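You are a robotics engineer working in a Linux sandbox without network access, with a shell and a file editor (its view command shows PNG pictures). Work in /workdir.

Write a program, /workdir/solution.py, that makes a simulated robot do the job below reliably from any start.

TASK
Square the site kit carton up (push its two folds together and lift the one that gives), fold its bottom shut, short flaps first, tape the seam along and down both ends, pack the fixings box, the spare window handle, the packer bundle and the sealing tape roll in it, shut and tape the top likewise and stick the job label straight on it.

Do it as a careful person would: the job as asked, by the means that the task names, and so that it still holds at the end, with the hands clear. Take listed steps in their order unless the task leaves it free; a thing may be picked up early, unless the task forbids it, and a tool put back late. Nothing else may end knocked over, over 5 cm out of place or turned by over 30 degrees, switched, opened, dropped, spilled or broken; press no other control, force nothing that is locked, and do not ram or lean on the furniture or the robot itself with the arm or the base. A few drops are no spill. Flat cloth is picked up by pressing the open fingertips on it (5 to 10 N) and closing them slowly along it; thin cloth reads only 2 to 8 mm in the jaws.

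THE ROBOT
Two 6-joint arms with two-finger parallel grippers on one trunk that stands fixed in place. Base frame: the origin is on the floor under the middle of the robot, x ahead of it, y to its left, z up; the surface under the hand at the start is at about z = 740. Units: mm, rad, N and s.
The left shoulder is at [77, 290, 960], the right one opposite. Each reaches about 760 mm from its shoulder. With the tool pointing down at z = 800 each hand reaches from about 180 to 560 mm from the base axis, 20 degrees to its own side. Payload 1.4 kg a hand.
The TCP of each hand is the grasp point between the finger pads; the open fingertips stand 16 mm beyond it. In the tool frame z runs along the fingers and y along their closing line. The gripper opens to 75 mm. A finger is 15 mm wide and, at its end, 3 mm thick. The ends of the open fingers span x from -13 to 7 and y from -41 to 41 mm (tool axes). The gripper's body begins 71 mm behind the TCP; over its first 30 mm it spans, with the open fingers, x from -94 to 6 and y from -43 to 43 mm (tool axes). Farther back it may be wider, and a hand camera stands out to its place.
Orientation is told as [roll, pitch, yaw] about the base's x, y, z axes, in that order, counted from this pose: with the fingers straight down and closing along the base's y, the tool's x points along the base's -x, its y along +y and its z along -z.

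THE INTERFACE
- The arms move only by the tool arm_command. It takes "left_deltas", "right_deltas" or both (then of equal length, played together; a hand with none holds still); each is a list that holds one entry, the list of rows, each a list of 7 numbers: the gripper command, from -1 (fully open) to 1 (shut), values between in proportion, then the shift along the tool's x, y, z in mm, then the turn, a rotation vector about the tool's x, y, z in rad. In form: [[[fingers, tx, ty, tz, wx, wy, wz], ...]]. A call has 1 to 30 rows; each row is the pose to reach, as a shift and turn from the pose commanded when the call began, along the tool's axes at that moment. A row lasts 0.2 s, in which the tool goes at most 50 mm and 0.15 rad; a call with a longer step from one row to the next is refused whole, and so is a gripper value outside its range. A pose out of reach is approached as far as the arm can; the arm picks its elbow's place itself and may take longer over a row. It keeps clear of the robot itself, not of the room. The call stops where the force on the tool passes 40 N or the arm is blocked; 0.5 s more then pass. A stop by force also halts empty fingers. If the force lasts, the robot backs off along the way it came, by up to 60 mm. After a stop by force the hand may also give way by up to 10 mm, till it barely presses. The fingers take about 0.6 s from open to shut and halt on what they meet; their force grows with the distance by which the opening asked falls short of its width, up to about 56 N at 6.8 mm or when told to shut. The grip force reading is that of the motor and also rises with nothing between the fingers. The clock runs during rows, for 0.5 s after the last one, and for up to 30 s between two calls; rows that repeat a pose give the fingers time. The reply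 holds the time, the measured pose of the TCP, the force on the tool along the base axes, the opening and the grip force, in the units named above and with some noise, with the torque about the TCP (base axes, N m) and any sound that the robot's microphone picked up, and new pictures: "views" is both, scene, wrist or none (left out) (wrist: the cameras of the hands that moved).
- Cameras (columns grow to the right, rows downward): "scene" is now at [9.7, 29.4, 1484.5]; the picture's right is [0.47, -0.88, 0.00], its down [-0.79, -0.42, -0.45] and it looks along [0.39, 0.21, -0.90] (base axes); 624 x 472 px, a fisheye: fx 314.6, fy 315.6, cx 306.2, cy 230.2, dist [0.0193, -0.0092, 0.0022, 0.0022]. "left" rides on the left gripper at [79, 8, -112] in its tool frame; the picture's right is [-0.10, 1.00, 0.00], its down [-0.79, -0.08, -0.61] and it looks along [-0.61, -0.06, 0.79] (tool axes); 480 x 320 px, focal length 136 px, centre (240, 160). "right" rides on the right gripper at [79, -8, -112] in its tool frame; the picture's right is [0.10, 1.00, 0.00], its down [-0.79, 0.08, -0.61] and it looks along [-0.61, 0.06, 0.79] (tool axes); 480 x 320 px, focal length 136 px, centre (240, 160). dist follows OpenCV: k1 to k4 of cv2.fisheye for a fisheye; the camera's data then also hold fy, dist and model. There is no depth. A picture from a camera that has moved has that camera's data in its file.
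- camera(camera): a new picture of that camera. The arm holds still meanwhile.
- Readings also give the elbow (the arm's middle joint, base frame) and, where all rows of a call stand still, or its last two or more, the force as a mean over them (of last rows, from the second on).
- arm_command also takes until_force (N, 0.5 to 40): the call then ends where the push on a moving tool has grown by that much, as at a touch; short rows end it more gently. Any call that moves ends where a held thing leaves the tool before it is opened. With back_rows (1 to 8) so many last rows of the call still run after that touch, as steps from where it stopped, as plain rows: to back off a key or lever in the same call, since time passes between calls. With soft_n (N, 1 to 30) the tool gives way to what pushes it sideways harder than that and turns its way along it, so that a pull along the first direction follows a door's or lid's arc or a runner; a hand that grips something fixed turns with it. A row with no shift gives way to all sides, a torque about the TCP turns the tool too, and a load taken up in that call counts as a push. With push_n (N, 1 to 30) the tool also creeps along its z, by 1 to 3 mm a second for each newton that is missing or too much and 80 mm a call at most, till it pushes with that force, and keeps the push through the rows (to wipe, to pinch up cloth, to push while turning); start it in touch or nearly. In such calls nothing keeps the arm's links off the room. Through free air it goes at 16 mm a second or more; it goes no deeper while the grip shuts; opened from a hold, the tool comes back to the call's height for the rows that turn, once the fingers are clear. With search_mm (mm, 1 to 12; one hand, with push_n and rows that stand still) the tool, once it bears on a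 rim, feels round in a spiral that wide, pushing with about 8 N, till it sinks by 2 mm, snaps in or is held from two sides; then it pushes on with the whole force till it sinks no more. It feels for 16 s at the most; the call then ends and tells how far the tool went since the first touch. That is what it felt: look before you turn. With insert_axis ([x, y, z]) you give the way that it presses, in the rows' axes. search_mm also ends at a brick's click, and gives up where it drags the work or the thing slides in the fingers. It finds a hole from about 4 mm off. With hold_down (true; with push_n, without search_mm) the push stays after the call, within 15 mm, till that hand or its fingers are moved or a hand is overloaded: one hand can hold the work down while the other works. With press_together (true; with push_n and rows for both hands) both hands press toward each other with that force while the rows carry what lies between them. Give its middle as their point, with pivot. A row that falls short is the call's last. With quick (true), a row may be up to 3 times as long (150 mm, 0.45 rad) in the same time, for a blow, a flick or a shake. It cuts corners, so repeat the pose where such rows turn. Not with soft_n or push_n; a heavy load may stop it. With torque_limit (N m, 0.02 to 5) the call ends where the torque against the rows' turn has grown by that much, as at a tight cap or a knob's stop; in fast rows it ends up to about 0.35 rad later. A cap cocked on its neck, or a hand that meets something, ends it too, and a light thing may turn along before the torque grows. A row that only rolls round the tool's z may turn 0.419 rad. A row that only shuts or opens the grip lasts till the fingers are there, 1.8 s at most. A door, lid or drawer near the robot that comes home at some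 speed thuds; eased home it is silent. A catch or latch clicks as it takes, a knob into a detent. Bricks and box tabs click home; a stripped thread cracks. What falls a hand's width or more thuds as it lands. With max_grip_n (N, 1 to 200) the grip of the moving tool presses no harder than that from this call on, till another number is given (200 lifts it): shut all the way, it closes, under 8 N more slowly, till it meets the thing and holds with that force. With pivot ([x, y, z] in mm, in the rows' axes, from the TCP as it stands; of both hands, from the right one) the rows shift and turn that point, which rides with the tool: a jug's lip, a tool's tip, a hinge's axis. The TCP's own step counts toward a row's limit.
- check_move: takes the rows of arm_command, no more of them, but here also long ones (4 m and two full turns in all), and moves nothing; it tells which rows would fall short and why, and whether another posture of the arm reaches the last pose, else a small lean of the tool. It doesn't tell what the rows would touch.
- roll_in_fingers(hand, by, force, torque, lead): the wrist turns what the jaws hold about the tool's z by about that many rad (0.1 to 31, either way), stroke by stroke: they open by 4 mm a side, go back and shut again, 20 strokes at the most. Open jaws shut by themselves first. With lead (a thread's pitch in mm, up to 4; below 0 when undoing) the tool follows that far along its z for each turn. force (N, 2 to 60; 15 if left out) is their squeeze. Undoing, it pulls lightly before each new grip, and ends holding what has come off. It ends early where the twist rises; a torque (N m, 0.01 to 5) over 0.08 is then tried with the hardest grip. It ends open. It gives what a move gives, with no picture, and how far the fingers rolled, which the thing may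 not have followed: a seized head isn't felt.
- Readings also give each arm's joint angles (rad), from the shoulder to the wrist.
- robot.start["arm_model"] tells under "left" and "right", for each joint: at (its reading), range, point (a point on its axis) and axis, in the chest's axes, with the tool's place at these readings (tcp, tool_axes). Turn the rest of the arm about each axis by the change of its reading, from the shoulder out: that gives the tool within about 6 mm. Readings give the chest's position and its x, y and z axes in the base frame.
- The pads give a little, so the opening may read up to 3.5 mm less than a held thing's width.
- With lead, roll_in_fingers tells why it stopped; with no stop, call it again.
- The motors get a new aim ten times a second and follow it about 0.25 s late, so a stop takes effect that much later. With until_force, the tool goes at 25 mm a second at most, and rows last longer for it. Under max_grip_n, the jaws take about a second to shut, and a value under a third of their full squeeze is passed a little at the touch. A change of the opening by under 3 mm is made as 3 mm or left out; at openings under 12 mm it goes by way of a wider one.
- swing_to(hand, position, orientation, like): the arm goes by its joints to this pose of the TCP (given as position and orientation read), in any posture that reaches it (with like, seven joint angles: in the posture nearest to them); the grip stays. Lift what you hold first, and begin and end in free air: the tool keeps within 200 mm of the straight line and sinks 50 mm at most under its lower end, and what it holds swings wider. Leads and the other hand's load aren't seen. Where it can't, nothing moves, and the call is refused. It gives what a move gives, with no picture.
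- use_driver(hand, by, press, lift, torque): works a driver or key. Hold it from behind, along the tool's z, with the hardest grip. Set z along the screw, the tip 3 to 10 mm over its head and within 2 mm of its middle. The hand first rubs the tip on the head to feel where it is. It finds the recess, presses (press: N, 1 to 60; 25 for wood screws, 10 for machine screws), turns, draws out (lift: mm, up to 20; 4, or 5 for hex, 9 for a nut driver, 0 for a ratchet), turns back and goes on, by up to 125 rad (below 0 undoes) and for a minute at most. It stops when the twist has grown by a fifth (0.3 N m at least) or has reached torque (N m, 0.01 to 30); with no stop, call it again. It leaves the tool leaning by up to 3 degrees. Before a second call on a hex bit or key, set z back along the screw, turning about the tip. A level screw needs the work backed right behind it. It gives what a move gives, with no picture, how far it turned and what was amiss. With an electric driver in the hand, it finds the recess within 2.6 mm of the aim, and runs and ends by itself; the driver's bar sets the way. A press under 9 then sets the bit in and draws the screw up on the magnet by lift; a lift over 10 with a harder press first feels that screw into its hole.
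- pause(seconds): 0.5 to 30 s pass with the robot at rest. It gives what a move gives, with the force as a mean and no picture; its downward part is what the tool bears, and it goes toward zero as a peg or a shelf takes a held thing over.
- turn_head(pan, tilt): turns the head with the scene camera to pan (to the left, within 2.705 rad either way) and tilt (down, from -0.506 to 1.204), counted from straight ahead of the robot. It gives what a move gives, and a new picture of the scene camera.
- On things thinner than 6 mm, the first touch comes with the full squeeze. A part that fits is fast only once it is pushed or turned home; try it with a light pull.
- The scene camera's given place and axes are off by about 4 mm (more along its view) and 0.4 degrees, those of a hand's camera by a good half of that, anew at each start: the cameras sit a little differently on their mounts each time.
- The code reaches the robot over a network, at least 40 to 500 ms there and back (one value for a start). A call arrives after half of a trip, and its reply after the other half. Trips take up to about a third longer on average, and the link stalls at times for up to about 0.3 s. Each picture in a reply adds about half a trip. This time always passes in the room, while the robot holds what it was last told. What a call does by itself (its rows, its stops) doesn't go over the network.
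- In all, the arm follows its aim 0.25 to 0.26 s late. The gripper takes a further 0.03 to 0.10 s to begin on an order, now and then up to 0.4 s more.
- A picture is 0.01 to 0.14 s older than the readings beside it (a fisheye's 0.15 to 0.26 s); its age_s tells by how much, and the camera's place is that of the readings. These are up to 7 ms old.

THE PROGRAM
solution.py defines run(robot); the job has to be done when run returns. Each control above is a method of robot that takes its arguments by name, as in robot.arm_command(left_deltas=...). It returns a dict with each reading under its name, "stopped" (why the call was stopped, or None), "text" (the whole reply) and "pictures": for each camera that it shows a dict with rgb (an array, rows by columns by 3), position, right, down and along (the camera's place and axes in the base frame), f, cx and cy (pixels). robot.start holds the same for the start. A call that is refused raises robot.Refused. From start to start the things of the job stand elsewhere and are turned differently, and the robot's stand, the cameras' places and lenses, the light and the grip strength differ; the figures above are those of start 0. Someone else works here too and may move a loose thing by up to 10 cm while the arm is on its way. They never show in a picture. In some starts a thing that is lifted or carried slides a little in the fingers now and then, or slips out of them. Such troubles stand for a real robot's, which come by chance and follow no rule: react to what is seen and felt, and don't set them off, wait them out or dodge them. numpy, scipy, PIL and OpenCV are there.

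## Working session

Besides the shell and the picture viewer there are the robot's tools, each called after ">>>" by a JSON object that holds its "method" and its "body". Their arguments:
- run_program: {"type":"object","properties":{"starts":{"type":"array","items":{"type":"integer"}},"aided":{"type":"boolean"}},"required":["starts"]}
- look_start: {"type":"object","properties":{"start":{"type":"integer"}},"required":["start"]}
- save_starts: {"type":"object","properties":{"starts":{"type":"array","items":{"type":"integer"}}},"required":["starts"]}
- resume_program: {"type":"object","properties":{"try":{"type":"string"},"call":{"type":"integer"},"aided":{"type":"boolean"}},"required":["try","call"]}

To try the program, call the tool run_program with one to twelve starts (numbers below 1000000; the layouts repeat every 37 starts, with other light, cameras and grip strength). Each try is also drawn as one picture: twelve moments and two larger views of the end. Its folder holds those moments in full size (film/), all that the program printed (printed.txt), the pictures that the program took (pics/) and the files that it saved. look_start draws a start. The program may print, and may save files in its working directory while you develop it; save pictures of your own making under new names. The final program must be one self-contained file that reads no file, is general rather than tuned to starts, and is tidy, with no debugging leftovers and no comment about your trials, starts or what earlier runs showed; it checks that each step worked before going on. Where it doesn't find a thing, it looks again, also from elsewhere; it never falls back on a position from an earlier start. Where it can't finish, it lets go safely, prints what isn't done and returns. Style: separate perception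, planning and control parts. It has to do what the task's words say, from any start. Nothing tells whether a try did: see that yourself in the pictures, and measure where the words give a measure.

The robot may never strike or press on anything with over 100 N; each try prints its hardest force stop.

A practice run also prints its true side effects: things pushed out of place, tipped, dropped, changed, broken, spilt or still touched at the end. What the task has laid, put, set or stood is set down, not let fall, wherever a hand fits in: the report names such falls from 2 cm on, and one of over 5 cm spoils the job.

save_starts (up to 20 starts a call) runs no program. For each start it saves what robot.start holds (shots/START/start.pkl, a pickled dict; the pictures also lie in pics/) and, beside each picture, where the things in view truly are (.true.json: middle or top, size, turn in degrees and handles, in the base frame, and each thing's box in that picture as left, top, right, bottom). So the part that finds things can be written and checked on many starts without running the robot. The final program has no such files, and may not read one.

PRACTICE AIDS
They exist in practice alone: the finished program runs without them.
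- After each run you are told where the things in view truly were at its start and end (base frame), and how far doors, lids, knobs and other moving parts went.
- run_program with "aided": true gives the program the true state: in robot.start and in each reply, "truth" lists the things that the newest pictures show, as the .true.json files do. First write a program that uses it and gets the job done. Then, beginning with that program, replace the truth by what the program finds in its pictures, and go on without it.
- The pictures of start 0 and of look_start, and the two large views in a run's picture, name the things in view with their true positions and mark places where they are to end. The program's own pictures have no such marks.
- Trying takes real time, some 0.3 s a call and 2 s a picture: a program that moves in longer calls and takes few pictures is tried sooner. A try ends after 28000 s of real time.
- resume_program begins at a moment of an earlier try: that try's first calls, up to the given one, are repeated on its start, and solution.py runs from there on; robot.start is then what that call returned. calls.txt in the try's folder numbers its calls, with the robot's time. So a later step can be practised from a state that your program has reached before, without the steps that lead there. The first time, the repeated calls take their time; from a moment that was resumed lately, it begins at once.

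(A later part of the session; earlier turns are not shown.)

```bash
cd /workdir && sed -n 1,330p prog/40_camera.py
```

```text
# --------------------------------------------------------------------------------------
# Perception
# --------------------------------------------------------------------------------------

class Camera:
    """A pinhole or fisheye camera at a place in the base frame."""

    def __init__(self, pose, focal, centre, distortion=None):
        self.pose, self.focal, self.centre = pose, np.array(focal, float), np.array(centre, float)
        self.distortion = distortion

    @classmethod
    def of(cls, picture):
        axes = np.array([picture["right"], picture["down"], picture["along"]], float).T
        u, _, v = np.linalg.svd(axes)
        return cls(Pose(np.array(picture["position"], float), u @ v),
                   (picture["f"], picture.get("fy", picture["f"])), (picture["cx"], picture["cy"]),
                   tuple(picture["dist"]) if picture.get("model") == "fisheye" else None)

    def at(self, pose):
        return Camera(pose, self.focal, self.centre, self.distortion)

    def project(self, points):
        local = (points - self.pose.p) @ self.pose.R
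        if not self.distortion:
            return local[..., :2] / np.maximum(local[..., 2:], 1e-3) * self.focal + self.centre
        r = np.maximum(np.linalg.norm(local[..., :2], axis=-1, keepdims=True), 1e-9)
        angle = np.arctan2(r, local[..., 2:])
        bent = angle * np.polyval([*self.distortion[::-1], 1.0], angle ** 2)
        return local[..., :2] * bent / r * self.focal + self.centre


def ramp(value, low, high):
    return (value - low) / (high - low)


def least(*values):
    return functools.reduce(np.minimum, values)


def sample(image, pixels):
    flat = np.clip(pixels, -1e4, 1e4).astype(np.float32).reshape(-1, pixels.shape[-2], 2)
    values = cv2.remap(image, flat, None, cv2.INTER_LINEAR, borderMode=cv2.BORDER_REPLICATE)
    return values.reshape(pixels.shape[:-1] + image.shape[2:])


def level_grid(xs, ys, z):
    x, y = np.meshgrid(xs, ys, indexing="ij")
    return np.stack([x, y, np.full(x.shape, z)], axis=-1)


class Picture:
    """A picture, its camera, the balls that stand for the arms, and how well each pixel
    matches each of the colours that things have, judged against the bench's own green."""

    def __init__(self, rgb, camera, arms, tint, bench):
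        self.rgb = cv2.GaussianBlur(np.asarray(rgb, np.float32), (0, 0), 0.6)
        self.camera, self.arms, self.bench = camera, arms, bench
        self.tint = self.bench_tint(tint)
        r, g, b = np.moveaxis(self.rgb / self.tint, 2, 0)
        self.light = (r + g + b) / 3
        dim = np.clip(self.light, 0.25, 1.0)
        warm, purple = (r - b) / (0.4 + 0.6 * dim), (r + b - 2 * g) / dim
        self.colours = {  # 0 or less where it is not that colour, 1 or more where it surely is
            "warm": ramp(warm - 0.3 * np.maximum(self.light - 1.1, 0), 0.05, 0.19),
            "red": ramp((r - g) / (0.4 + 0.6 * dim), 0.25, 0.5),
            "green": least(ramp(-purple * dim, 0.05, 0.22), ramp(g - r, -0.02, 0.03)),
            "dark": least(ramp(6 * purple - self.light - 2 * warm, -0.68, -0.33),
                          ramp(warm, 0.25, 0.15), ramp(self.light, 1.15, 1.02)),
            "white": least(ramp(self.light, 0.92, 1.12), ramp(purple, 0.005, 0.055),
                           ramp(warm - purple, 0.15, 0.08)),
            "bench": least(ramp(np.abs(warm), 0.15, 0.06), ramp(np.abs(purple), 0.11, 0.04),
                           ramp(self.light, 0.3, 0.45))}

    def bench_tint(self, otherwise):
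        """The commonest greenish colour where the bench is."""
        points = level_grid(np.arange(300, 760, 8), np.arange(-760, 400, 8), TABLE).reshape(-1, 3)
        points = points[self.shows(points)]
        if len(points) > 100:
            seen = sample(self.rgb, self.camera.project(points)) + 1
            hue = np.log(seen[:, [0, 2]] / seen[:, 1:2])
            likely = (hue[:, 0] < 0.04) & (hue.sum(1) < -0.02) & (hue[:, 0] > -0.3) & (seen[:, 1] > 60)
            if likely.sum() > 100:
                seen, hue = seen[likely], hue[likely]
                tried = hue[::len(hue) // 100]
                common = tried[(cdist(tried, hue) < 0.025).sum(1).argmax()]
                return np.median(seen[np.linalg.norm(hue - common, axis=1) < 0.04], axis=0)
        return np.median(self.rgb, axis=(0, 1)) + 1 if otherwise is None else otherwise

    def shows(self, points):
        """Which points are in the picture and not behind an arm."""
        pixels = self.camera.project(points)
        inside = np.all((pixels > 3) & (pixels < np.array(self.rgb.shape[1::-1]) - 4), axis=-1)
        rays, centres = points - self.camera.pose.p, self.arms[:, :3] - self.camera.pose.p
        far = np.linalg.norm(rays, axis=-1, keepdims=True)
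        along = np.clip((rays / far) @ centres.T, 0, far)
        squared = (centres ** 2).sum(1) - along * (2 * (rays / far) @ centres.T - along)
        return inside & np.all(squared > (self.arms[:, 3] + 6) ** 2, axis=-1)

    def against_bench(self, points):
        """Which points have the bench behind them. Its rim and the floor have the things' colours."""
        if self.bench is None:
            return np.ones(len(points), bool)
        eye = self.camera.pose.p
        behind = eye + (points - eye) * (eye[2] - TABLE) / np.maximum(eye[2] - points[:, 2:], 1.0)
        return overhang(self.bench, behind) < -8


class Outline:
    """Points along the outline of some solids as a picture shows them, each between two corners."""

    def __init__(self, picture, solids, others=()):
        eye = picture.camera.pose.p
        points = np.vstack([solid.points for solid in solids])
        towards = -UP if eye[2] > points[:, 2].max() + 40 else unit(points.mean(0) - eye)
        axes = tool_axes(towards, np.array([0.6, 0.7, 0.4]))

        def flat(places):
            local = (places - eye) @ axes
            return (local[:, :2] / np.maximum(local[:, 2:], 1.0)).astype(np.float32)

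        shapes = list(solids) + [s for s in others if np.all((s.points - eye) @ towards > 10)]
        hulls = [cv2.convexHull(flat(s.points), returnPoints=False)[:, 0] for s in shapes]
        firsts = np.cumsum([0] + [len(solid.points) for solid in solids])
        rows = []
        for k, (solid, hull) in enumerate(zip(solids, hulls)):
            for i, j in zip(hull + firsts[k], np.roll(hull, -1) + firsts[k]):
                seen = np.linalg.norm(cross(unit(points[i] - eye), unit(points[j] - eye)))
                count = int(seen * picture.camera.focal[0] / 2.5 + 0.7)
                rows += [(k, i, j, (n + 0.5) / count) for n in range(count)]
        rows = np.array(rows).reshape(-1, 4)
        self.solid, self.start, self.end = rows[:, :3].T.astype(int)
        self.share = rows[:, 3:]
        places = self.places(solids)
        keep = picture.shows(places)
        pixel, on_edge = 1 / picture.camera.focal[0], flat(places)
        normals = outward(flat(points[self.end]) - flat(points[self.start]))
        far = [np.linalg.norm(s.points.mean(0) - eye) for s in shapes]
        for k, (shape, hull) in enumerate(zip(shapes, hulls)):
            alike = np.array([s.colour == shape.colour or (s.colour != "white" if k < len(solids) else
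                                                         s.colour == "bench" or far[k] < far[n])
                              for n, s in enumerate(solids)])
            polygon = flat(shape.points)[hull]
            hidden = (within(polygon, on_edge, -pixel if k < len(solids) else 2 * pixel)
                      | within(polygon, on_edge + 2 * pixel * normals, pixel / 2))
            keep &= ~(alike[self.solid] & (self.solid != k) & hidden)
        self.solid, self.start, self.end, self.share = (
            part[keep] for part in (self.solid, self.start, self.end, self.share))

    def places(self, solids, further=0.0):
        points = np.vstack([solid.points for solid in solids])
        return points[self.start] + (points[self.end] - points[self.start]) * (self.share + further)


def outward(edges):
    return edges[:, ::-1] * (1, -1) / np.maximum(np.linalg.norm(edges, axis=1)[:, None], 1e-9)


def within(polygon, points, margin):
    normals = outward(np.roll(polygon, -1, axis=0) - polygon)
    return np.all(points @ normals.T - (polygon * normals).sum(1) < margin, axis=1)


def find_edges(picture, outline, solids, camera, reach):
    """For each point of an outline: the outward normal, the pixel along it where the solid's
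    colour ends, and whether it clearly does."""
    pixels = camera.project(outline.places(solids))
    normals = outward(camera.project(outline.places(solids, 0.01)) - pixels)
    steps = np.arange(-reach - 4, reach + 4.1, 0.5)
    lines = pixels[:, None] + normals[:, None] * steps[:, None]
    match = np.zeros(lines.shape[:2], np.float32)
    for k in set(outline.solid):
        mine = outline.solid == k
        match[mine] = sample(picture.colours[solids[k].colour], lines[mine])
    kernel = np.array([[1, 1, 1, 1, 1, 0.5, 0, -0.5, -1, -1, -1, -1, -1]], np.float32) / 5.5
    fall = cv2.filter2D(np.clip(match, 0, 1), -1, kernel)
    best = (fall - 0.35 * (steps / (reach + 2)) ** 2)[:, 8:-8].argmax(axis=1) + 8
    change = np.gradient(sample(picture.rgb, lines), axis=1)
    change = (change ** 2).sum(axis=2) + 8 * ((change - change.mean(2, keepdims=True)) ** 2).sum(axis=2)
    steep, offset = change * np.maximum(-np.gradient(match, axis=1), 0) + 1e-9, steps[best]
    for _ in range(2):
        weights = steep * (np.abs(steps - offset[:, None]) < 2.1)
        offset = weights @ steps / weights.sum(1)
    return normals, pixels + normals * offset[:, None], fall[np.arange(len(best)), best] > 0.35


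Fit = namedtuple("Fit", "values support points")


def fit_outlines(views, guess, spread, reaches):
    """Adjusts values, which are known to about `spread`, until outlines lie on their edges.

    Each view is a picture, a function from the values to its camera and the solids, and the
    other solids about. The support is the share of outline points that end up on an edge,
    of those where an edge can be expected to show.
    """
    guess, spread = np.array(guess, float), np.array(spread, float)
    values = guess.copy()
    for reach in reaches:
        slopes, misses, clear, counts = [], [], [], []
        for picture, scene, others in views:
            camera, solids = scene(values)
            picture.camera = camera
            outline = Outline(picture, solids, others)
            if not len(outline.solid):
                continue
            normals, edges, found = find_edges(picture, outline, solids, camera, reach)
            counts.append(picture.against_bench(outline.places(solids)))
            offsets = []
            for change in (0, *np.diag(spread / 100)):
                camera, solids = scene(values + change)
                offsets.append(((camera.project(outline.places(solids)) - edges) * normals).sum(1))
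            slopes.append((np.array(offsets[1:]) - offsets[0]).T * 100)
            misses.append(offsets[0])
            clear.append(found)
        if not misses:
            return Fit(guess, 0.0, 0)
        slopes, misses, clear = np.vstack(slopes), np.hstack(misses), np.hstack(clear)
        step = np.zeros(len(values))
        for scale in np.geomspace(reach, max(reach / 5, 0.8), 5):
            weights = clear / (1 + ((misses + slopes @ step) / scale) ** 2) ** 2 / (4 + scale ** 2)
            step = np.linalg.solve((slopes.T * weights) @ slopes + np.eye(len(step)),
                                   (guess - values) / spread - (slopes.T * weights) @ misses)
        values, misses = values + step * spread, misses + slopes @ step
    met = clear & (np.abs(misses) < 1.6)
    count = np.sum(met | np.hstack(counts))
    return Fit(values, met.sum() / max(count, 0.65 * len(met)), count)


def solids_of(things):
    return [solid for thing in things for solid in thing.solids()]


def refine(pictures, thing, others, shift=12.0, turn=8.0):
    """The thing where the pictures show it, from a fair guess, and how well it fits there."""
    def changed(values):
        return Thing(thing.kind, Spot(*values[:3]), tuple(values[3:]))

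    def scene(camera):
        return lambda values: (camera, changed(values).solids())

    fold = 2.5 if thing.kind is not LYING else 0.1 if thing.angles[0] < 5 else 8.0
    fit = fit_outlines([(p, scene(p.camera), solids_of(others)) for p in pictures],
                       [*thing.spot, *thing.angles],
                       [shift, shift, 1e-3 if thing.kind.yaws == ROUND else turn] + [fold] * len(thing.angles),
                       (9, 6, 4, 3, 3) if pictures[0].camera.distortion else (15, 9, 6, 4, 3))
    return changed(fit.values), fit


CELL = 4.0


def cast(solids, eye, z, origin, size):
    """Masks, by colour, of the shadows that solids throw from the eye onto a level grid."""
    masks = {}
    for colour, points in solids:
        shadow = eye[:2] + (points[:, :2] - eye[:2]) * (z - eye[2]) / (points[:, 2:] - eye[2])
        hull = cv2.convexHull(np.round((shadow - origin)[:, ::-1] * 16 / CELL).astype(np.int32))
        for mask in masks.values():
            cv2.fillConvexPoly(mask, hull, 0.0, shift=4)
        cv2.fillConvexPoly(masks.setdefault(colour, np.zeros(size, np.float32)), hull, 1.0, shift=4)
    return masks


def search(picture, thing, others, radius, yaws):
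    """The likeliest place of a thing within a radius: its colours, with the bench around them."""
    eye = picture.camera.pose.p
    points = np.vstack([solid.points for solid in thing.solids()])
    z, here = points[:, 2].mean(), np.array(thing.spot[:2])
    half = int((1.25 * np.linalg.norm(points[:, :2] - here, axis=1).max() + 30) / CELL)
    steps = np.arange(-half - int(radius / CELL), half + int(radius / CELL) + 1) * CELL
    grid = level_grid(here[0] + steps, here[1] + steps, z)
    taken = sum(cast(solids_of(others), eye, z, grid[0, 0, :2], grid.shape[:2]).values(),
                np.zeros(grid.shape[:2], np.float32))
    known = picture.shows(grid) & (cv2.dilate(taken, np.ones((3, 3))) == 0)
    pixels = picture.camera.project(grid)

    def seen(colour, otherwise):
        match = np.clip(sample(picture.colours[colour], pixels), 0, 1)
        return np.where(known, match, otherwise).astype(np.float32)

    inside = {colour: seen(colour, 0.25) for colour, _ in thing.solids()}
    around = seen("bench", 0.6)
    off_bench = overhang(picture.bench, grid[half:-half, half:-half]) > 0
    best = (-1.0, None)
    for yaw in yaws:
        turned = thing.moved(thing.spot._replace(yaw=yaw))
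        masks = cast(turned.solids(), eye, z, here - half * CELL, (2 * half + 1,) * 2)
        whole = sum(masks.values())
        ring = cv2.dilate(whole, np.ones((7, 7))) - cv2.dilate(whole, np.ones((3, 3)))
        score = cv2.matchTemplate(around, ring / ring.sum(), cv2.TM_CCORR)
        for colour, mask in masks.items():
            score += 1.5 * cv2.matchTemplate(inside[colour], mask / whole.sum(), cv2.TM_CCORR)
        score[off_bench] = 0
        cell = np.array(np.unravel_index(score.argmax(), score.shape))
        if score.max() > best[0]:
            best = score.max(), Spot(*(here + (cell - int(radius / CELL)) * CELL), yaw)
    return thing.moved(best[1]), best[0] / 2.5


def fit_bench(picture):
    """The bench by its front and left rim; its known size also sets the head camera right."""
    grid = level_grid(np.arange(100, 1100, CELL), np.arange(-900, 760, CELL), TABLE)
    green = sample(picture.colours["bench"], picture.camera.project(grid)) > 0.5
    _, regions = cv2.connectedComponents(cv2.morphologyEx(green.astype(np.uint8), cv2.MORPH_OPEN,
                                                          np.ones((4, 4))), connectivity=4)
    ahead = regions[np.abs(grid[..., 1]) < 250]
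    top = grid[regions == np.bincount(ahead[ahead > 0], minlength=2).argmax()]
    front, left = np.percentile(top[:, 0], 1) - 5, np.percentile(top[:, 1], 99) + 8
    camera = picture.camera

    def scene(values):
        eye = Pose(camera.pose.p + values[3] * UP, rotation([*values[4:], 0]) @ camera.pose.R)
        return camera.at(eye), Thing(BENCH, Spot(*values[:3])).solids()

    guess = [front + BENCH_DEPTH / 2, left - BENCH_WIDTH / 2, 0, 0, 0, 0]
    fit = fit_outlines([(picture, scene, [])], guess, [20, 20, 3, 7, 0.008, 0.008], (12, 8, 5, 3, 3))
    picture.camera = scene(fit.values)[0]
    return Thing(BENCH, Spot(*fit.values[:3])), fit


def fit_hand(hand, sightings, things):
    """A hand's calibration from its pictures of known things.

    A sighting is a picture, the joint readings and the camera's pose on the tool.
    """
    def scene(camera, q, on_tool, solids):
        def seen(values):
            calibration = Calibration.of(values)
            eye = compose(compose(calibration.tool(hand, q), on_tool), calibration.mount)
```

```bash
cd /workdir && cat prog/30_things.py | sed -n 1,170p
```

```text
# --------------------------------------------------------------------------------------
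# Models of the things
# --------------------------------------------------------------------------------------

Solid = namedtuple("Solid", "colour points")  # convex
Kind = namedtuple("Kind", "name build yaws")  # build(*angles) gives its solids

ANY_WAY, EITHER_END, ROUND, FACING = range(-180, 180, 10), range(-110, 70, 10), (0,), (-6, 0, 6)

LENGTH, WIDTH, HEIGHT, FLAP, CARD = 220.0, 150.0, 96.0, 74.5, 3.5
SHORT_HINGE = 44.0  # above the middle of the walls
FEEDER_HEIGHT = 75.0
LABEL_LENGTH, LABEL_WIDTH = 114.0, 76.0


def prism(colour, outline, low, high):
    return Solid(colour, np.array([(x, y, z) for x, y in outline for z in (low, high)], float))


def cuboid(colour, xs, ys, zs):
    return prism(colour, list(itertools.product(xs, ys)), *zs)


def drum(colour, x, y, radius, zs):
    outline = [(x + radius * cos(a), y + radius * sin(a)) for a in range(0, 360, 20)]
    return prism(colour, outline, *zs)


def rigid(name, yaws, *solids):
    return Kind(name, lambda: solids, yaws)


def folds(angle):
    """The four folds of the lying carton, from the one that stays to the one that gives."""
    rise = WIDTH * np.array([cos(angle), 0.0, sin(angle)])
    stays, below = np.array([-LENGTH / 2, 0, CARD]), np.array([LENGTH / 2, 0, CARD])
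    return stays, stays + rise, below, below + rise


def lying_carton(angle):
    outward = np.array([(-1, 0, -1), (-1, 0, 1), (1, 0, -1), (1, 0, 1)]) * [sin(angle), 0, 1] * CARD
    return [Solid("warm", np.array([fold + (0, end * (HEIGHT / 2 + FLAP), 0)
                                    for fold in folds(angle) + outward for end in (-1, 1)]))]


def flap_axes(end, angle):
    """Along a flap and out of its outer face; the flap stands on the wall that faces `end`."""
    return cos(angle) * UP - sin(angle) * end, cos(angle) * end + sin(angle) * UP


def standing_carton(middle, *angles):
    """Walls with their middle at that height; flaps on the +x, -x, +y and -y wall."""
    solids = [cuboid("warm", (-TO_END, TO_END), (-TO_SIDE, TO_SIDE), (0, middle + HEIGHT / 2))]
    for facing, angle in zip((0, 180, 90, 270), angles):
        end, across = heading(facing), heading(facing + 90)
        out, up, wide = ((LENGTH / 2, SHORT_HINGE, WIDTH / 2 - 2) if facing % 180 == 0
                         else (WIDTH / 2, HEIGHT / 2, LENGTH / 2))
        along, face = flap_axes(end, angle)
        hinge = out * end + (middle + up) * UP
        solids.append(Solid("warm", hinge + (CORNERS + (1, 0, 1))
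                            @ np.array([FLAP / 2 * along, wide * across, CARD / 2 * face])))
    return solids


TO_FLAP_EDGES, TO_SHUT_FACE = HEIGHT / 2 + FLAP + 1.5, HEIGHT / 2 + CARD  # from the walls' middle
TO_END, TO_SIDE = LENGTH / 2 + CARD, WIDTH / 2 + CARD
LYING = Kind("carton", lying_carton, ANY_WAY)
UPSIDE_DOWN = Kind("carton", functools.partial(standing_carton, TO_FLAP_EDGES), EITHER_END)
ON_END = rigid("carton", range(-90, 90, 10),
               cuboid("warm", (-TO_FLAP_EDGES, TO_SHUT_FACE), (-TO_SIDE, TO_SIDE), (0, 2 * TO_END)))
UPRIGHT = Kind("carton", functools.partial(standing_carton, TO_SHUT_FACE), EITHER_END)
WALL_MIDDLE = {UPSIDE_DOWN: TO_FLAP_EDGES, UPRIGHT: TO_SHUT_FACE}
OPEN, SHUT = (0.0,) * 4, (90.0,) * 4

FIXINGS = rigid("fixings box", EITHER_END, cuboid("warm", (-55, 55), (-25, 25), (0, 32)))
HANDLE = rigid("window handle", ANY_WAY,
               cuboid("warm", (-71, -7), (10, 20), (0, 18)),
               cuboid("warm", (-46, -31), (-6, 10), (2, 16)),
               prism("warm", [(-48, -5), (-47, -19), (60, -11), (71, -5), (58, 1)], 0, 18))
BUNDLE = rigid("packer bundle", EITHER_END, cuboid("green", (-50, 50), (-14.5, 14.5), (0, 24)))
ROLL = rigid("sealing tape roll", ROUND, drum("dark", 0, 0, 27, (0, 20)))
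CONTENTS = (FIXINGS, HANDLE, BUNDLE, ROLL)
GUN = rigid("tape gun", ANY_WAY,
            cuboid("red", (-153, -28), (-28, -5), (14, 44)),
            drum("warm", 31.5, 7, 55, (5, 55)),
            drum("dark", 141.5, -50.5, 12, (4, 56)))
FEEDER = rigid("label feeder", ANY_WAY,
               cuboid("dark", (-23, 84), (-59, 59), (0, FEEDER_HEIGHT - 1)),
               cuboid("white", (-LABEL_LENGTH / 2, LABEL_LENGTH / 2),
                      (-LABEL_WIDTH / 2, LABEL_WIDTH / 2), (FEEDER_HEIGHT - 1, FEEDER_HEIGHT)))
LEAFLET = rigid("leaflet", FACING,
                cuboid("white", (-96, 96), (-210, 210), (0, 3)),
                *(Solid("white", np.array([(0.513 * z - 96 + thick, y, z) for z in heights
                                           for y in (-210, 210) for thick in (0, 4)]))
                  for heights in itertools.pairwise((0, 45, 95, 160, 265))))
BENCH_DEPTH, BENCH_WIDTH = 691.0, 1329.0
BENCH = rigid("bench", FACING, cuboid("bench", (-BENCH_DEPTH / 2, BENCH_DEPTH / 2),
                                   (-BENCH_WIDTH / 2, BENCH_WIDTH / 2), (-0.1, 0)))


class Thing(namedtuple("Thing", "kind spot angles", defaults=[()])):
    """A thing at its place on the bench, with the angles of its folds if it has any."""

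    @property
    def frame(self):
        return pose_of(self.spot)

    def solids(self):
        p, R = self.frame
        return [Solid(colour, p + points @ R.T) for colour, points in self.kind.build(*self.angles)]

    def boxes(self):
        return [block(self.frame, points.min(0), points.max(0))
                for _, points in self.kind.build(*self.angles)]

    def balls(self):
        return np.vstack([fill(box, 25.0) for box in self.boxes()])

    def moved(self, spot):
        return self._replace(spot=spot)


def rim(carton):
    """The frame in the middle of a standing carton, at the height of its long flaps' hinges."""
    return pose_of(carton.spot, TABLE + WALL_MIDDLE[carton.kind] + HEIGHT / 2)


def is_flat(thing):
    return thing.kind is LYING and thing.angles[0] < 12


def is_square(carton):
    return carton.kind is not LYING or carton.angles[0] > 84


def uncreased(carton):
    """The sides whose long flaps still stand straight."""
    return [side for side, angle in zip((1, -1), carton.angles[2:]) if angle < 11]


def skewed(thing):
    """The lying tube with its walls leaning otherwise under the same top."""
    angles = (45.0, 60.0, 75.0, 90.0, 110.0) if thing.kind is LYING and not is_flat(thing) else ()
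    return [Thing(LYING, Spot(*point(thing.frame, WIDTH * (cos(thing.angles[0]) - cos(angle)), 0, 0)[:2],
                              thing.spot.yaw), (angle,)) for angle in angles]


def reshaped(thing):
    """The other shapes that a carton may have taken: it may be skewed or toppled, and its long
    flaps, once creased, may stand otherwise."""
    pairs = [*itertools.product(*((0.0, 25.0, 53.0) if angle > 11 else (0.0,) for angle in thing.angles[2:]))]
    pairs += [] if uncreased(thing) else [SHUT[2:]]
    if thing.kind is LYING or thing.kind is UPSIDE_DOWN and max(thing.angles) < 11:
        return [Thing(UPSIDE_DOWN, thing.spot, OPEN),
                *(Thing(LYING, thing.spot, (angle,)) for angle in (2.0, 35.0, 90.0))]
    return [thing._replace(angles=(*thing.angles[:2], *pair)) for pair in pairs if thing.angles]


def open_walls(carton):
    """The walls of the upright carton with their open flaps, as boxes."""
    top = TO_SHUT_FACE + TO_FLAP_EDGES
    return [block(carton.frame, s * np.array(low), s * np.array(high) + top * UP) for s in (-1, 1)
            for low, high in (((LENGTH / 2, -TO_SIDE, 0), (TO_END, TO_SIDE, 0)),
                              ((-TO_END, WIDTH / 2, 0), (TO_END, TO_SIDE, 0)))]


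def overhang(bench, points):
    """How far points lie beyond the bench's green top; below 0 inside it."""
    local = np.abs((points - bench.frame.p) @ bench.frame.R)
    return np.maximum(local[..., 0] - BENCH_DEPTH / 2, local[..., 1] - BENCH_WIDTH / 2)
```

```bash
cd /workdir; wc -l prog/*; cat prog/60_control.py
```

```text
    41 prog/00_head.py
   158 prog/10_geometry.py
   170 prog/20_arm.py
   170 prog/30_things.py
   433 prog/40_camera.py
   363 prog/45_moves.py
   659 prog/50_plan.py
   271 prog/60_control.py
   374 prog/65_skills.py
   516 prog/70_job.py
    64 prog/90_dev.py
    33 prog/95_exp.py
  3252 total
# --------------------------------------------------------------------------------------
# Control
# --------------------------------------------------------------------------------------

Load = namedtuple("Load", "weight centre balls")  # what a hand carries, in its tool's axes
NOTHING = Load(0.0, np.zeros(3), np.zeros((0, 4)))
Shortfall = namedtuple("Shortfall", "row why mm rad")


def expect(holds, complaint):
    if not holds:
        raise Trouble(complaint)


def paced(start, goal, step, turn):
    """Rows that take the hands from some poses to others, in steps and turns no longer than these."""
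    count = math.ceil(max(max(np.linalg.norm(goal[hand].p - start[hand].p) / step,
                              np.linalg.norm(turn_between(start[hand].R, goal[hand].R)) / turn, 1)
                          for hand in goal))
    return [{hand: blend(start[hand], goal[hand], n / count) for hand in goal} for n in range(1, count + 1)]


def shortfalls(reply):
    found = {hand: re.search(r"row (\d+): ([^;]*); short by ([\d.]+) mm and ([\d.]+) rad", str(reply[key]))
             for hand in SIDE for key in reply if f"{hand} hand out of reach" in key}
    return {hand: Shortfall(int(match[1]), match[2], float(match[3]), float(match[4]))
            for hand, match in found.items() if match}


def stopped_at(start, goal, short):
    """Where a hand is left on its way from one row to the next."""
    whole = np.linalg.norm(goal.p - start.p) + 200 * np.linalg.norm(turn_between(start.R, goal.R))
    return blend(goal, start, min(1.0, (short.mm + 200 * short.rad) / max(whole, 1.0)))


class Arms:
    """Moves the hands to true poses, making up for their errors and for their softness."""

    def __init__(self, robot):
        self.robot = robot
        self.reply = robot.start
        self.calibration = {hand: Calibration.of(np.zeros(15)) for hand in SIDE}
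        self.told = {hand: self.read(hand) for hand in SIDE}
        self.asked = {hand: min(self.opening(hand), WIDE_OPEN) for hand in SIDE}
        self.load = dict.fromkeys(SIDE, NOTHING)
        self.trim = {hand: np.zeros(3) for hand in SIDE}
        self.unsure = set(SIDE)  # hands whose commanded pose is not known exactly
        self.heard = ""

    def read(self, hand):
        turn = Rotation.from_euler("xyz", self.reply[hand + "_orientation"]).as_matrix()
        return Pose(np.array(self.reply[hand + "_position"], float), turn @ TOOL_DOWN)

    def opening(self, hand):
        return float(self.reply[hand + "_opening"])

    def squeeze(self, hand):
        return float(self.reply[hand + "_gripper_force"])

    def joints(self, hand):
        return inverse(hand, self.read(hand))

    def pose(self, hand):
        return self.calibration[hand].tool(hand, self.joints(hand))

    def tip(self, hand):
        return point(self.pose(hand), *FINGERTIP)

    def on_tool(self, hand):
        return np.vstack([self.load[hand].balls, hand_balls(max(self.opening(hand), 0.0))])

    def balls(self, hand):
        return arm_balls(hand, inverse(hand, self.pose(hand)), self.on_tool(hand))

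    def sag(self, hand, pose):
        weight, centre, _ = self.load[hand]
        return give(hand, inverse(hand, pose), point(pose, *centre)) @ (weight * UP)

    def felt(self, hand, at):
        """The force that the tool puts on something at a point, from how its joints give way."""
        pose = self.pose(hand)
        bent = inverse(hand, self.told[hand]) - self.joints(hand) - self.sag(hand, pose)
        return np.linalg.lstsq(give(hand, inverse(hand, pose), at) / FRICTION[:, None],
                               bent / FRICTION, rcond=None)[0]

    def order(self, hand, aim):
        """The pose to command for an aim. If it lay too far off, the arm would count as blocked."""
        q = self.calibration[hand].readings(hand, Pose(aim.pose.p + self.trim[hand], aim.pose.R))
        bend = give(hand, inverse(hand, aim.pose), aim.point) @ aim.force
        lag = np.linalg.norm(forward(hand, q + bend).p - forward(hand, q).p)
        bend *= min(1.0, (45 + 4.2 * np.linalg.norm(aim.force)) / max(lag, 1.0))
        return forward(hand, within_limits(q + self.sag(hand, aim.pose) + bend))

    def row(self, hand, pose):
        p, R = self.told[hand]
        return [1 - 2 * self.asked[hand] / WIDE_OPEN, *(R.T @ (pose.p - p)).tolist(),
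                *turn_between(R, pose.R).tolist()]

    def play(self, rows, **options):
        """A row that falls short ends its call. If that is by little, the rest are played on."""
        while rows:
            rows = [dict(self.told), *(row for last, goal in zip([self.told, *rows], rows)
                                       for row in paced(last, goal, 48.0, 0.145))]
            self.reply = self.robot.arm_command(**options, **{
                hand + "_deltas": [[self.row(hand, row[hand]) for row in rows[1:31]]] for hand in rows[1]})
            self.heard += " " + str(self.reply.get("heard") or "")
            if self.reply["stopped"]:
                self.told, self.unsure = {hand: self.read(hand) for hand in SIDE}, set(SIDE)
                raise Trouble(self.reply["stopped"])
            shorts = shortfalls(self.reply)
            last = min((short.row for short in shorts.values()), default=len(rows[1:31]))
            self.told.update(rows[last])
            for hand, short in shorts.items():
                note('short',hand,short)
                self.told[hand] = stopped_at(rows[last - 1][hand], rows[last][hand], short)
                self.unsure.add(hand)
            for hand, short in shorts.items():
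                expect(short.mm < 20 and short.rad < 0.1, f"the {hand} hand falls short ({short.why})")
            rows = rows[last + 1:]

    def move(self, step=20.0, turn=0.1, stay=0, **paths):
        """Takes each hand through its list of aims, in straight lines and in step with the other."""
        last, rows = self.told, []
        for k in range(max(len(path) for path in paths.values())):
            goal = {hand: self.order(hand, path[min(k, len(path) - 1)]) for hand, path in paths.items()}
            rows += [{hand: reachable(hand, pose) for hand, pose in row.items()}
                     for row in paced(last, goal, step, turn)]
            last = goal
        self.play(rows + rows[-1:] * stay)

    def reached(self, hand, aim):
        """Where the point of the tool is that the aim is about."""
        return point(self.pose(hand), *aim.pose.R.T @ (aim.point - aim.pose.p))

    def settle(self, hand, aim, tries=4, tolerance=1.5, against=None, step=6.0):
        """Goes to an aim and trims out what friction leaves, but not along the way it pushes."""
        against = unit(aim.force) if aim.force.any() else against
        for _ in range(tries):
            self.move(step, 0.05, 1, **{hand: [aim]})
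            miss = aim.point - self.reached(hand, aim)
            if against is not None:
                miss -= (miss @ against) * against
            if np.linalg.norm(miss) < tolerance:
                break
            self.trim[hand] = np.clip(self.trim[hand] + np.clip(0.6 * miss, -6, 6), -25, 25)
        return self.reached(hand, aim)

    def feel(self, hand, aim, way, far, step=4.0):
        """Steps from an aim along a way until the tool, once under way, no longer follows.
        Gives where that is."""
        last, gains = self.reached(hand, aim), []
        for distance in np.arange(8, far + 20, step):
            here = self.settle(hand, aim.shifted(distance * way), 1, 0.0, way)
            gains.append((here - last) @ way / step)
            if max(gains[-2:]) < 0.3 and max(gains) > 0.6:
                return here
            last = here
        raise Trouble(f"the {hand} hand feels nothing where it should")

    def wait(self, seconds):
        self.reply = self.robot.pause(seconds=seconds)

    def relax(self):
        """Stops pushing, unless a stop has seen to that."""
        self.trim = {hand: np.zeros(3) for hand in SIDE}
        if not self.reply["stopped"]:
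            self.move(8.0, **{hand: [Aim(self.pose(hand))] for hand in SIDE})

    def back_off(self, hand):
        """Draws a hand back along its fingers and a little up, as far as it can go."""
        p, R = self.pose(hand)
        with contextlib.suppress(Trouble):
            self.move(8.0, **{hand: [Aim(Pose(p + up * UP - back * R[:, 2], R)) for up, back in ((15, 5), (20, 45))]})

    def fingers(self, force=200.0, **openings):
        if any(abs(self.asked[hand] - opening) > 1 for hand, opening in openings.items()):
            self.asked.update(openings)
            self.play([{hand: self.told[hand] for hand in openings}] * 7, max_grip_n=force)

    def travel(self, hand, goal, boxes):
        """Goes by the joints to a pose, keeping clear of the boxes, of the other arm, and of
        postures in which its load would weigh the hand down too far."""
        def room(q):
            gap = clearance(hand, q, on_tool, boxes, other_arm)
            return min(gap, 80 - droop(hand, q, weight, centre)) if weight else gap

        on_tool, other_arm, (weight, centre, _) = self.on_tool(hand), self.balls(OTHER[hand]), self.load[hand]
        self.trim[hand] = np.zeros(3)
        if hand in self.unsure:
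            with contextlib.suppress(self.robot.Refused):
                self.swing(hand, self.pose(hand))
        here = within_limits(inverse(hand, self.pose(hand)))
        ways = (route(hand, here, within_limits(inverse(hand, goal)), room, margin) for margin in (30.0, 18.0, 10.0))
        way = next(filter(None, ways), None)
        expect(way, f"the {hand} hand finds no free way")
        path = []
        for q in way:
            count = int(np.abs(q - here).max() / 0.11) + 2
            shares = [*np.linspace(0, 1, count + 1)[1:-1], 1 - 0.4 / count, 1]
            path += [Aim(forward(hand, here + (q - here) * share)) for share in shares]
            here = q
        self.move(25.0 if weight else 45.0, 0.14, 1, **{hand: path})

    def swing(self, hand, goal):
        """Lets the robot find the way, which also makes the commanded pose known exactly."""
        pose = self.order(hand, Aim(goal))
        self.reply = self.robot.swing_to(
            hand=hand, position=pose.p.tolist(), like=np.insert(inverse(hand, pose), 2, 0.0).tolist(),
            orientation=Rotation.from_matrix(pose.R @ TOOL_DOWN).as_euler("xyz").tolist())
        self.told[hand] = pose
        self.unsure.discard(hand)

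    def at_rest(self, hand):
        return np.linalg.norm(self.pose(hand).p - resting(hand).p) < 40

    def rest(self, boxes, hands=tuple(SIDE)):
        for hand in hands:
            if not self.at_rest(hand):
                self.travel(hand, resting(hand), boxes)


class Eyes:
    """Takes pictures, with the cameras' places set right."""

    AHEAD = -0.12

    def __init__(self, robot, arms):
        self.robot, self.arms = robot, arms
        self.tints, self.pan, self.head_error, self.bench = {}, None, BASE, None

    def take(self, name):
        data = self.robot.camera(camera=name)["pictures"][name]
        camera = Camera.of(data)
        balls = np.vstack([self.arms.balls(hand) for hand in SIDE])
        given = camera.pose
        if name in SIDE:
            camera.pose = compose(compose(self.arms.pose(name), seen_from(self.arms.read(name), given)),
                                  self.arms.calibration[name].mount)
        away = np.linalg.norm(balls[:, :3] - camera.pose.p, axis=1) > balls[:, 3] + 60
        picture = Picture(data["rgb"], camera, balls[away], self.tints.get(name), self.bench)
        self.tints[name] = picture.tint
        return picture, given

    def wrist(self, hand):
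        return self.take(hand)[0]

    def sighting(self, hand):
        picture, given = self.take(hand)
        return picture, self.arms.joints(hand), seen_from(self.arms.read(hand), given)

    def head(self, pan=AHEAD):
        if pan != self.pan:
            self.robot.turn_head(pan=pan, tilt=1.05)
            self.pan = pan
        picture, given = self.take("scene")
        picture.camera = picture.camera.at(compose(given, self.head_error))
        return picture

    def find_bench(self):
        """Finds the bench, and by it the head camera's error."""
        self.head_error, self.bench = BASE, None
        for pan in (self.AHEAD, -0.5, 0.3):
            picture = self.head(pan)
            given = picture.camera.pose
            bench, fit = fit_bench(picture)
            if fits(fit):
                self.head_error, self.bench = seen_from(given, picture.camera.pose), bench
                return bench
        raise Trouble("the bench is not seen")
```

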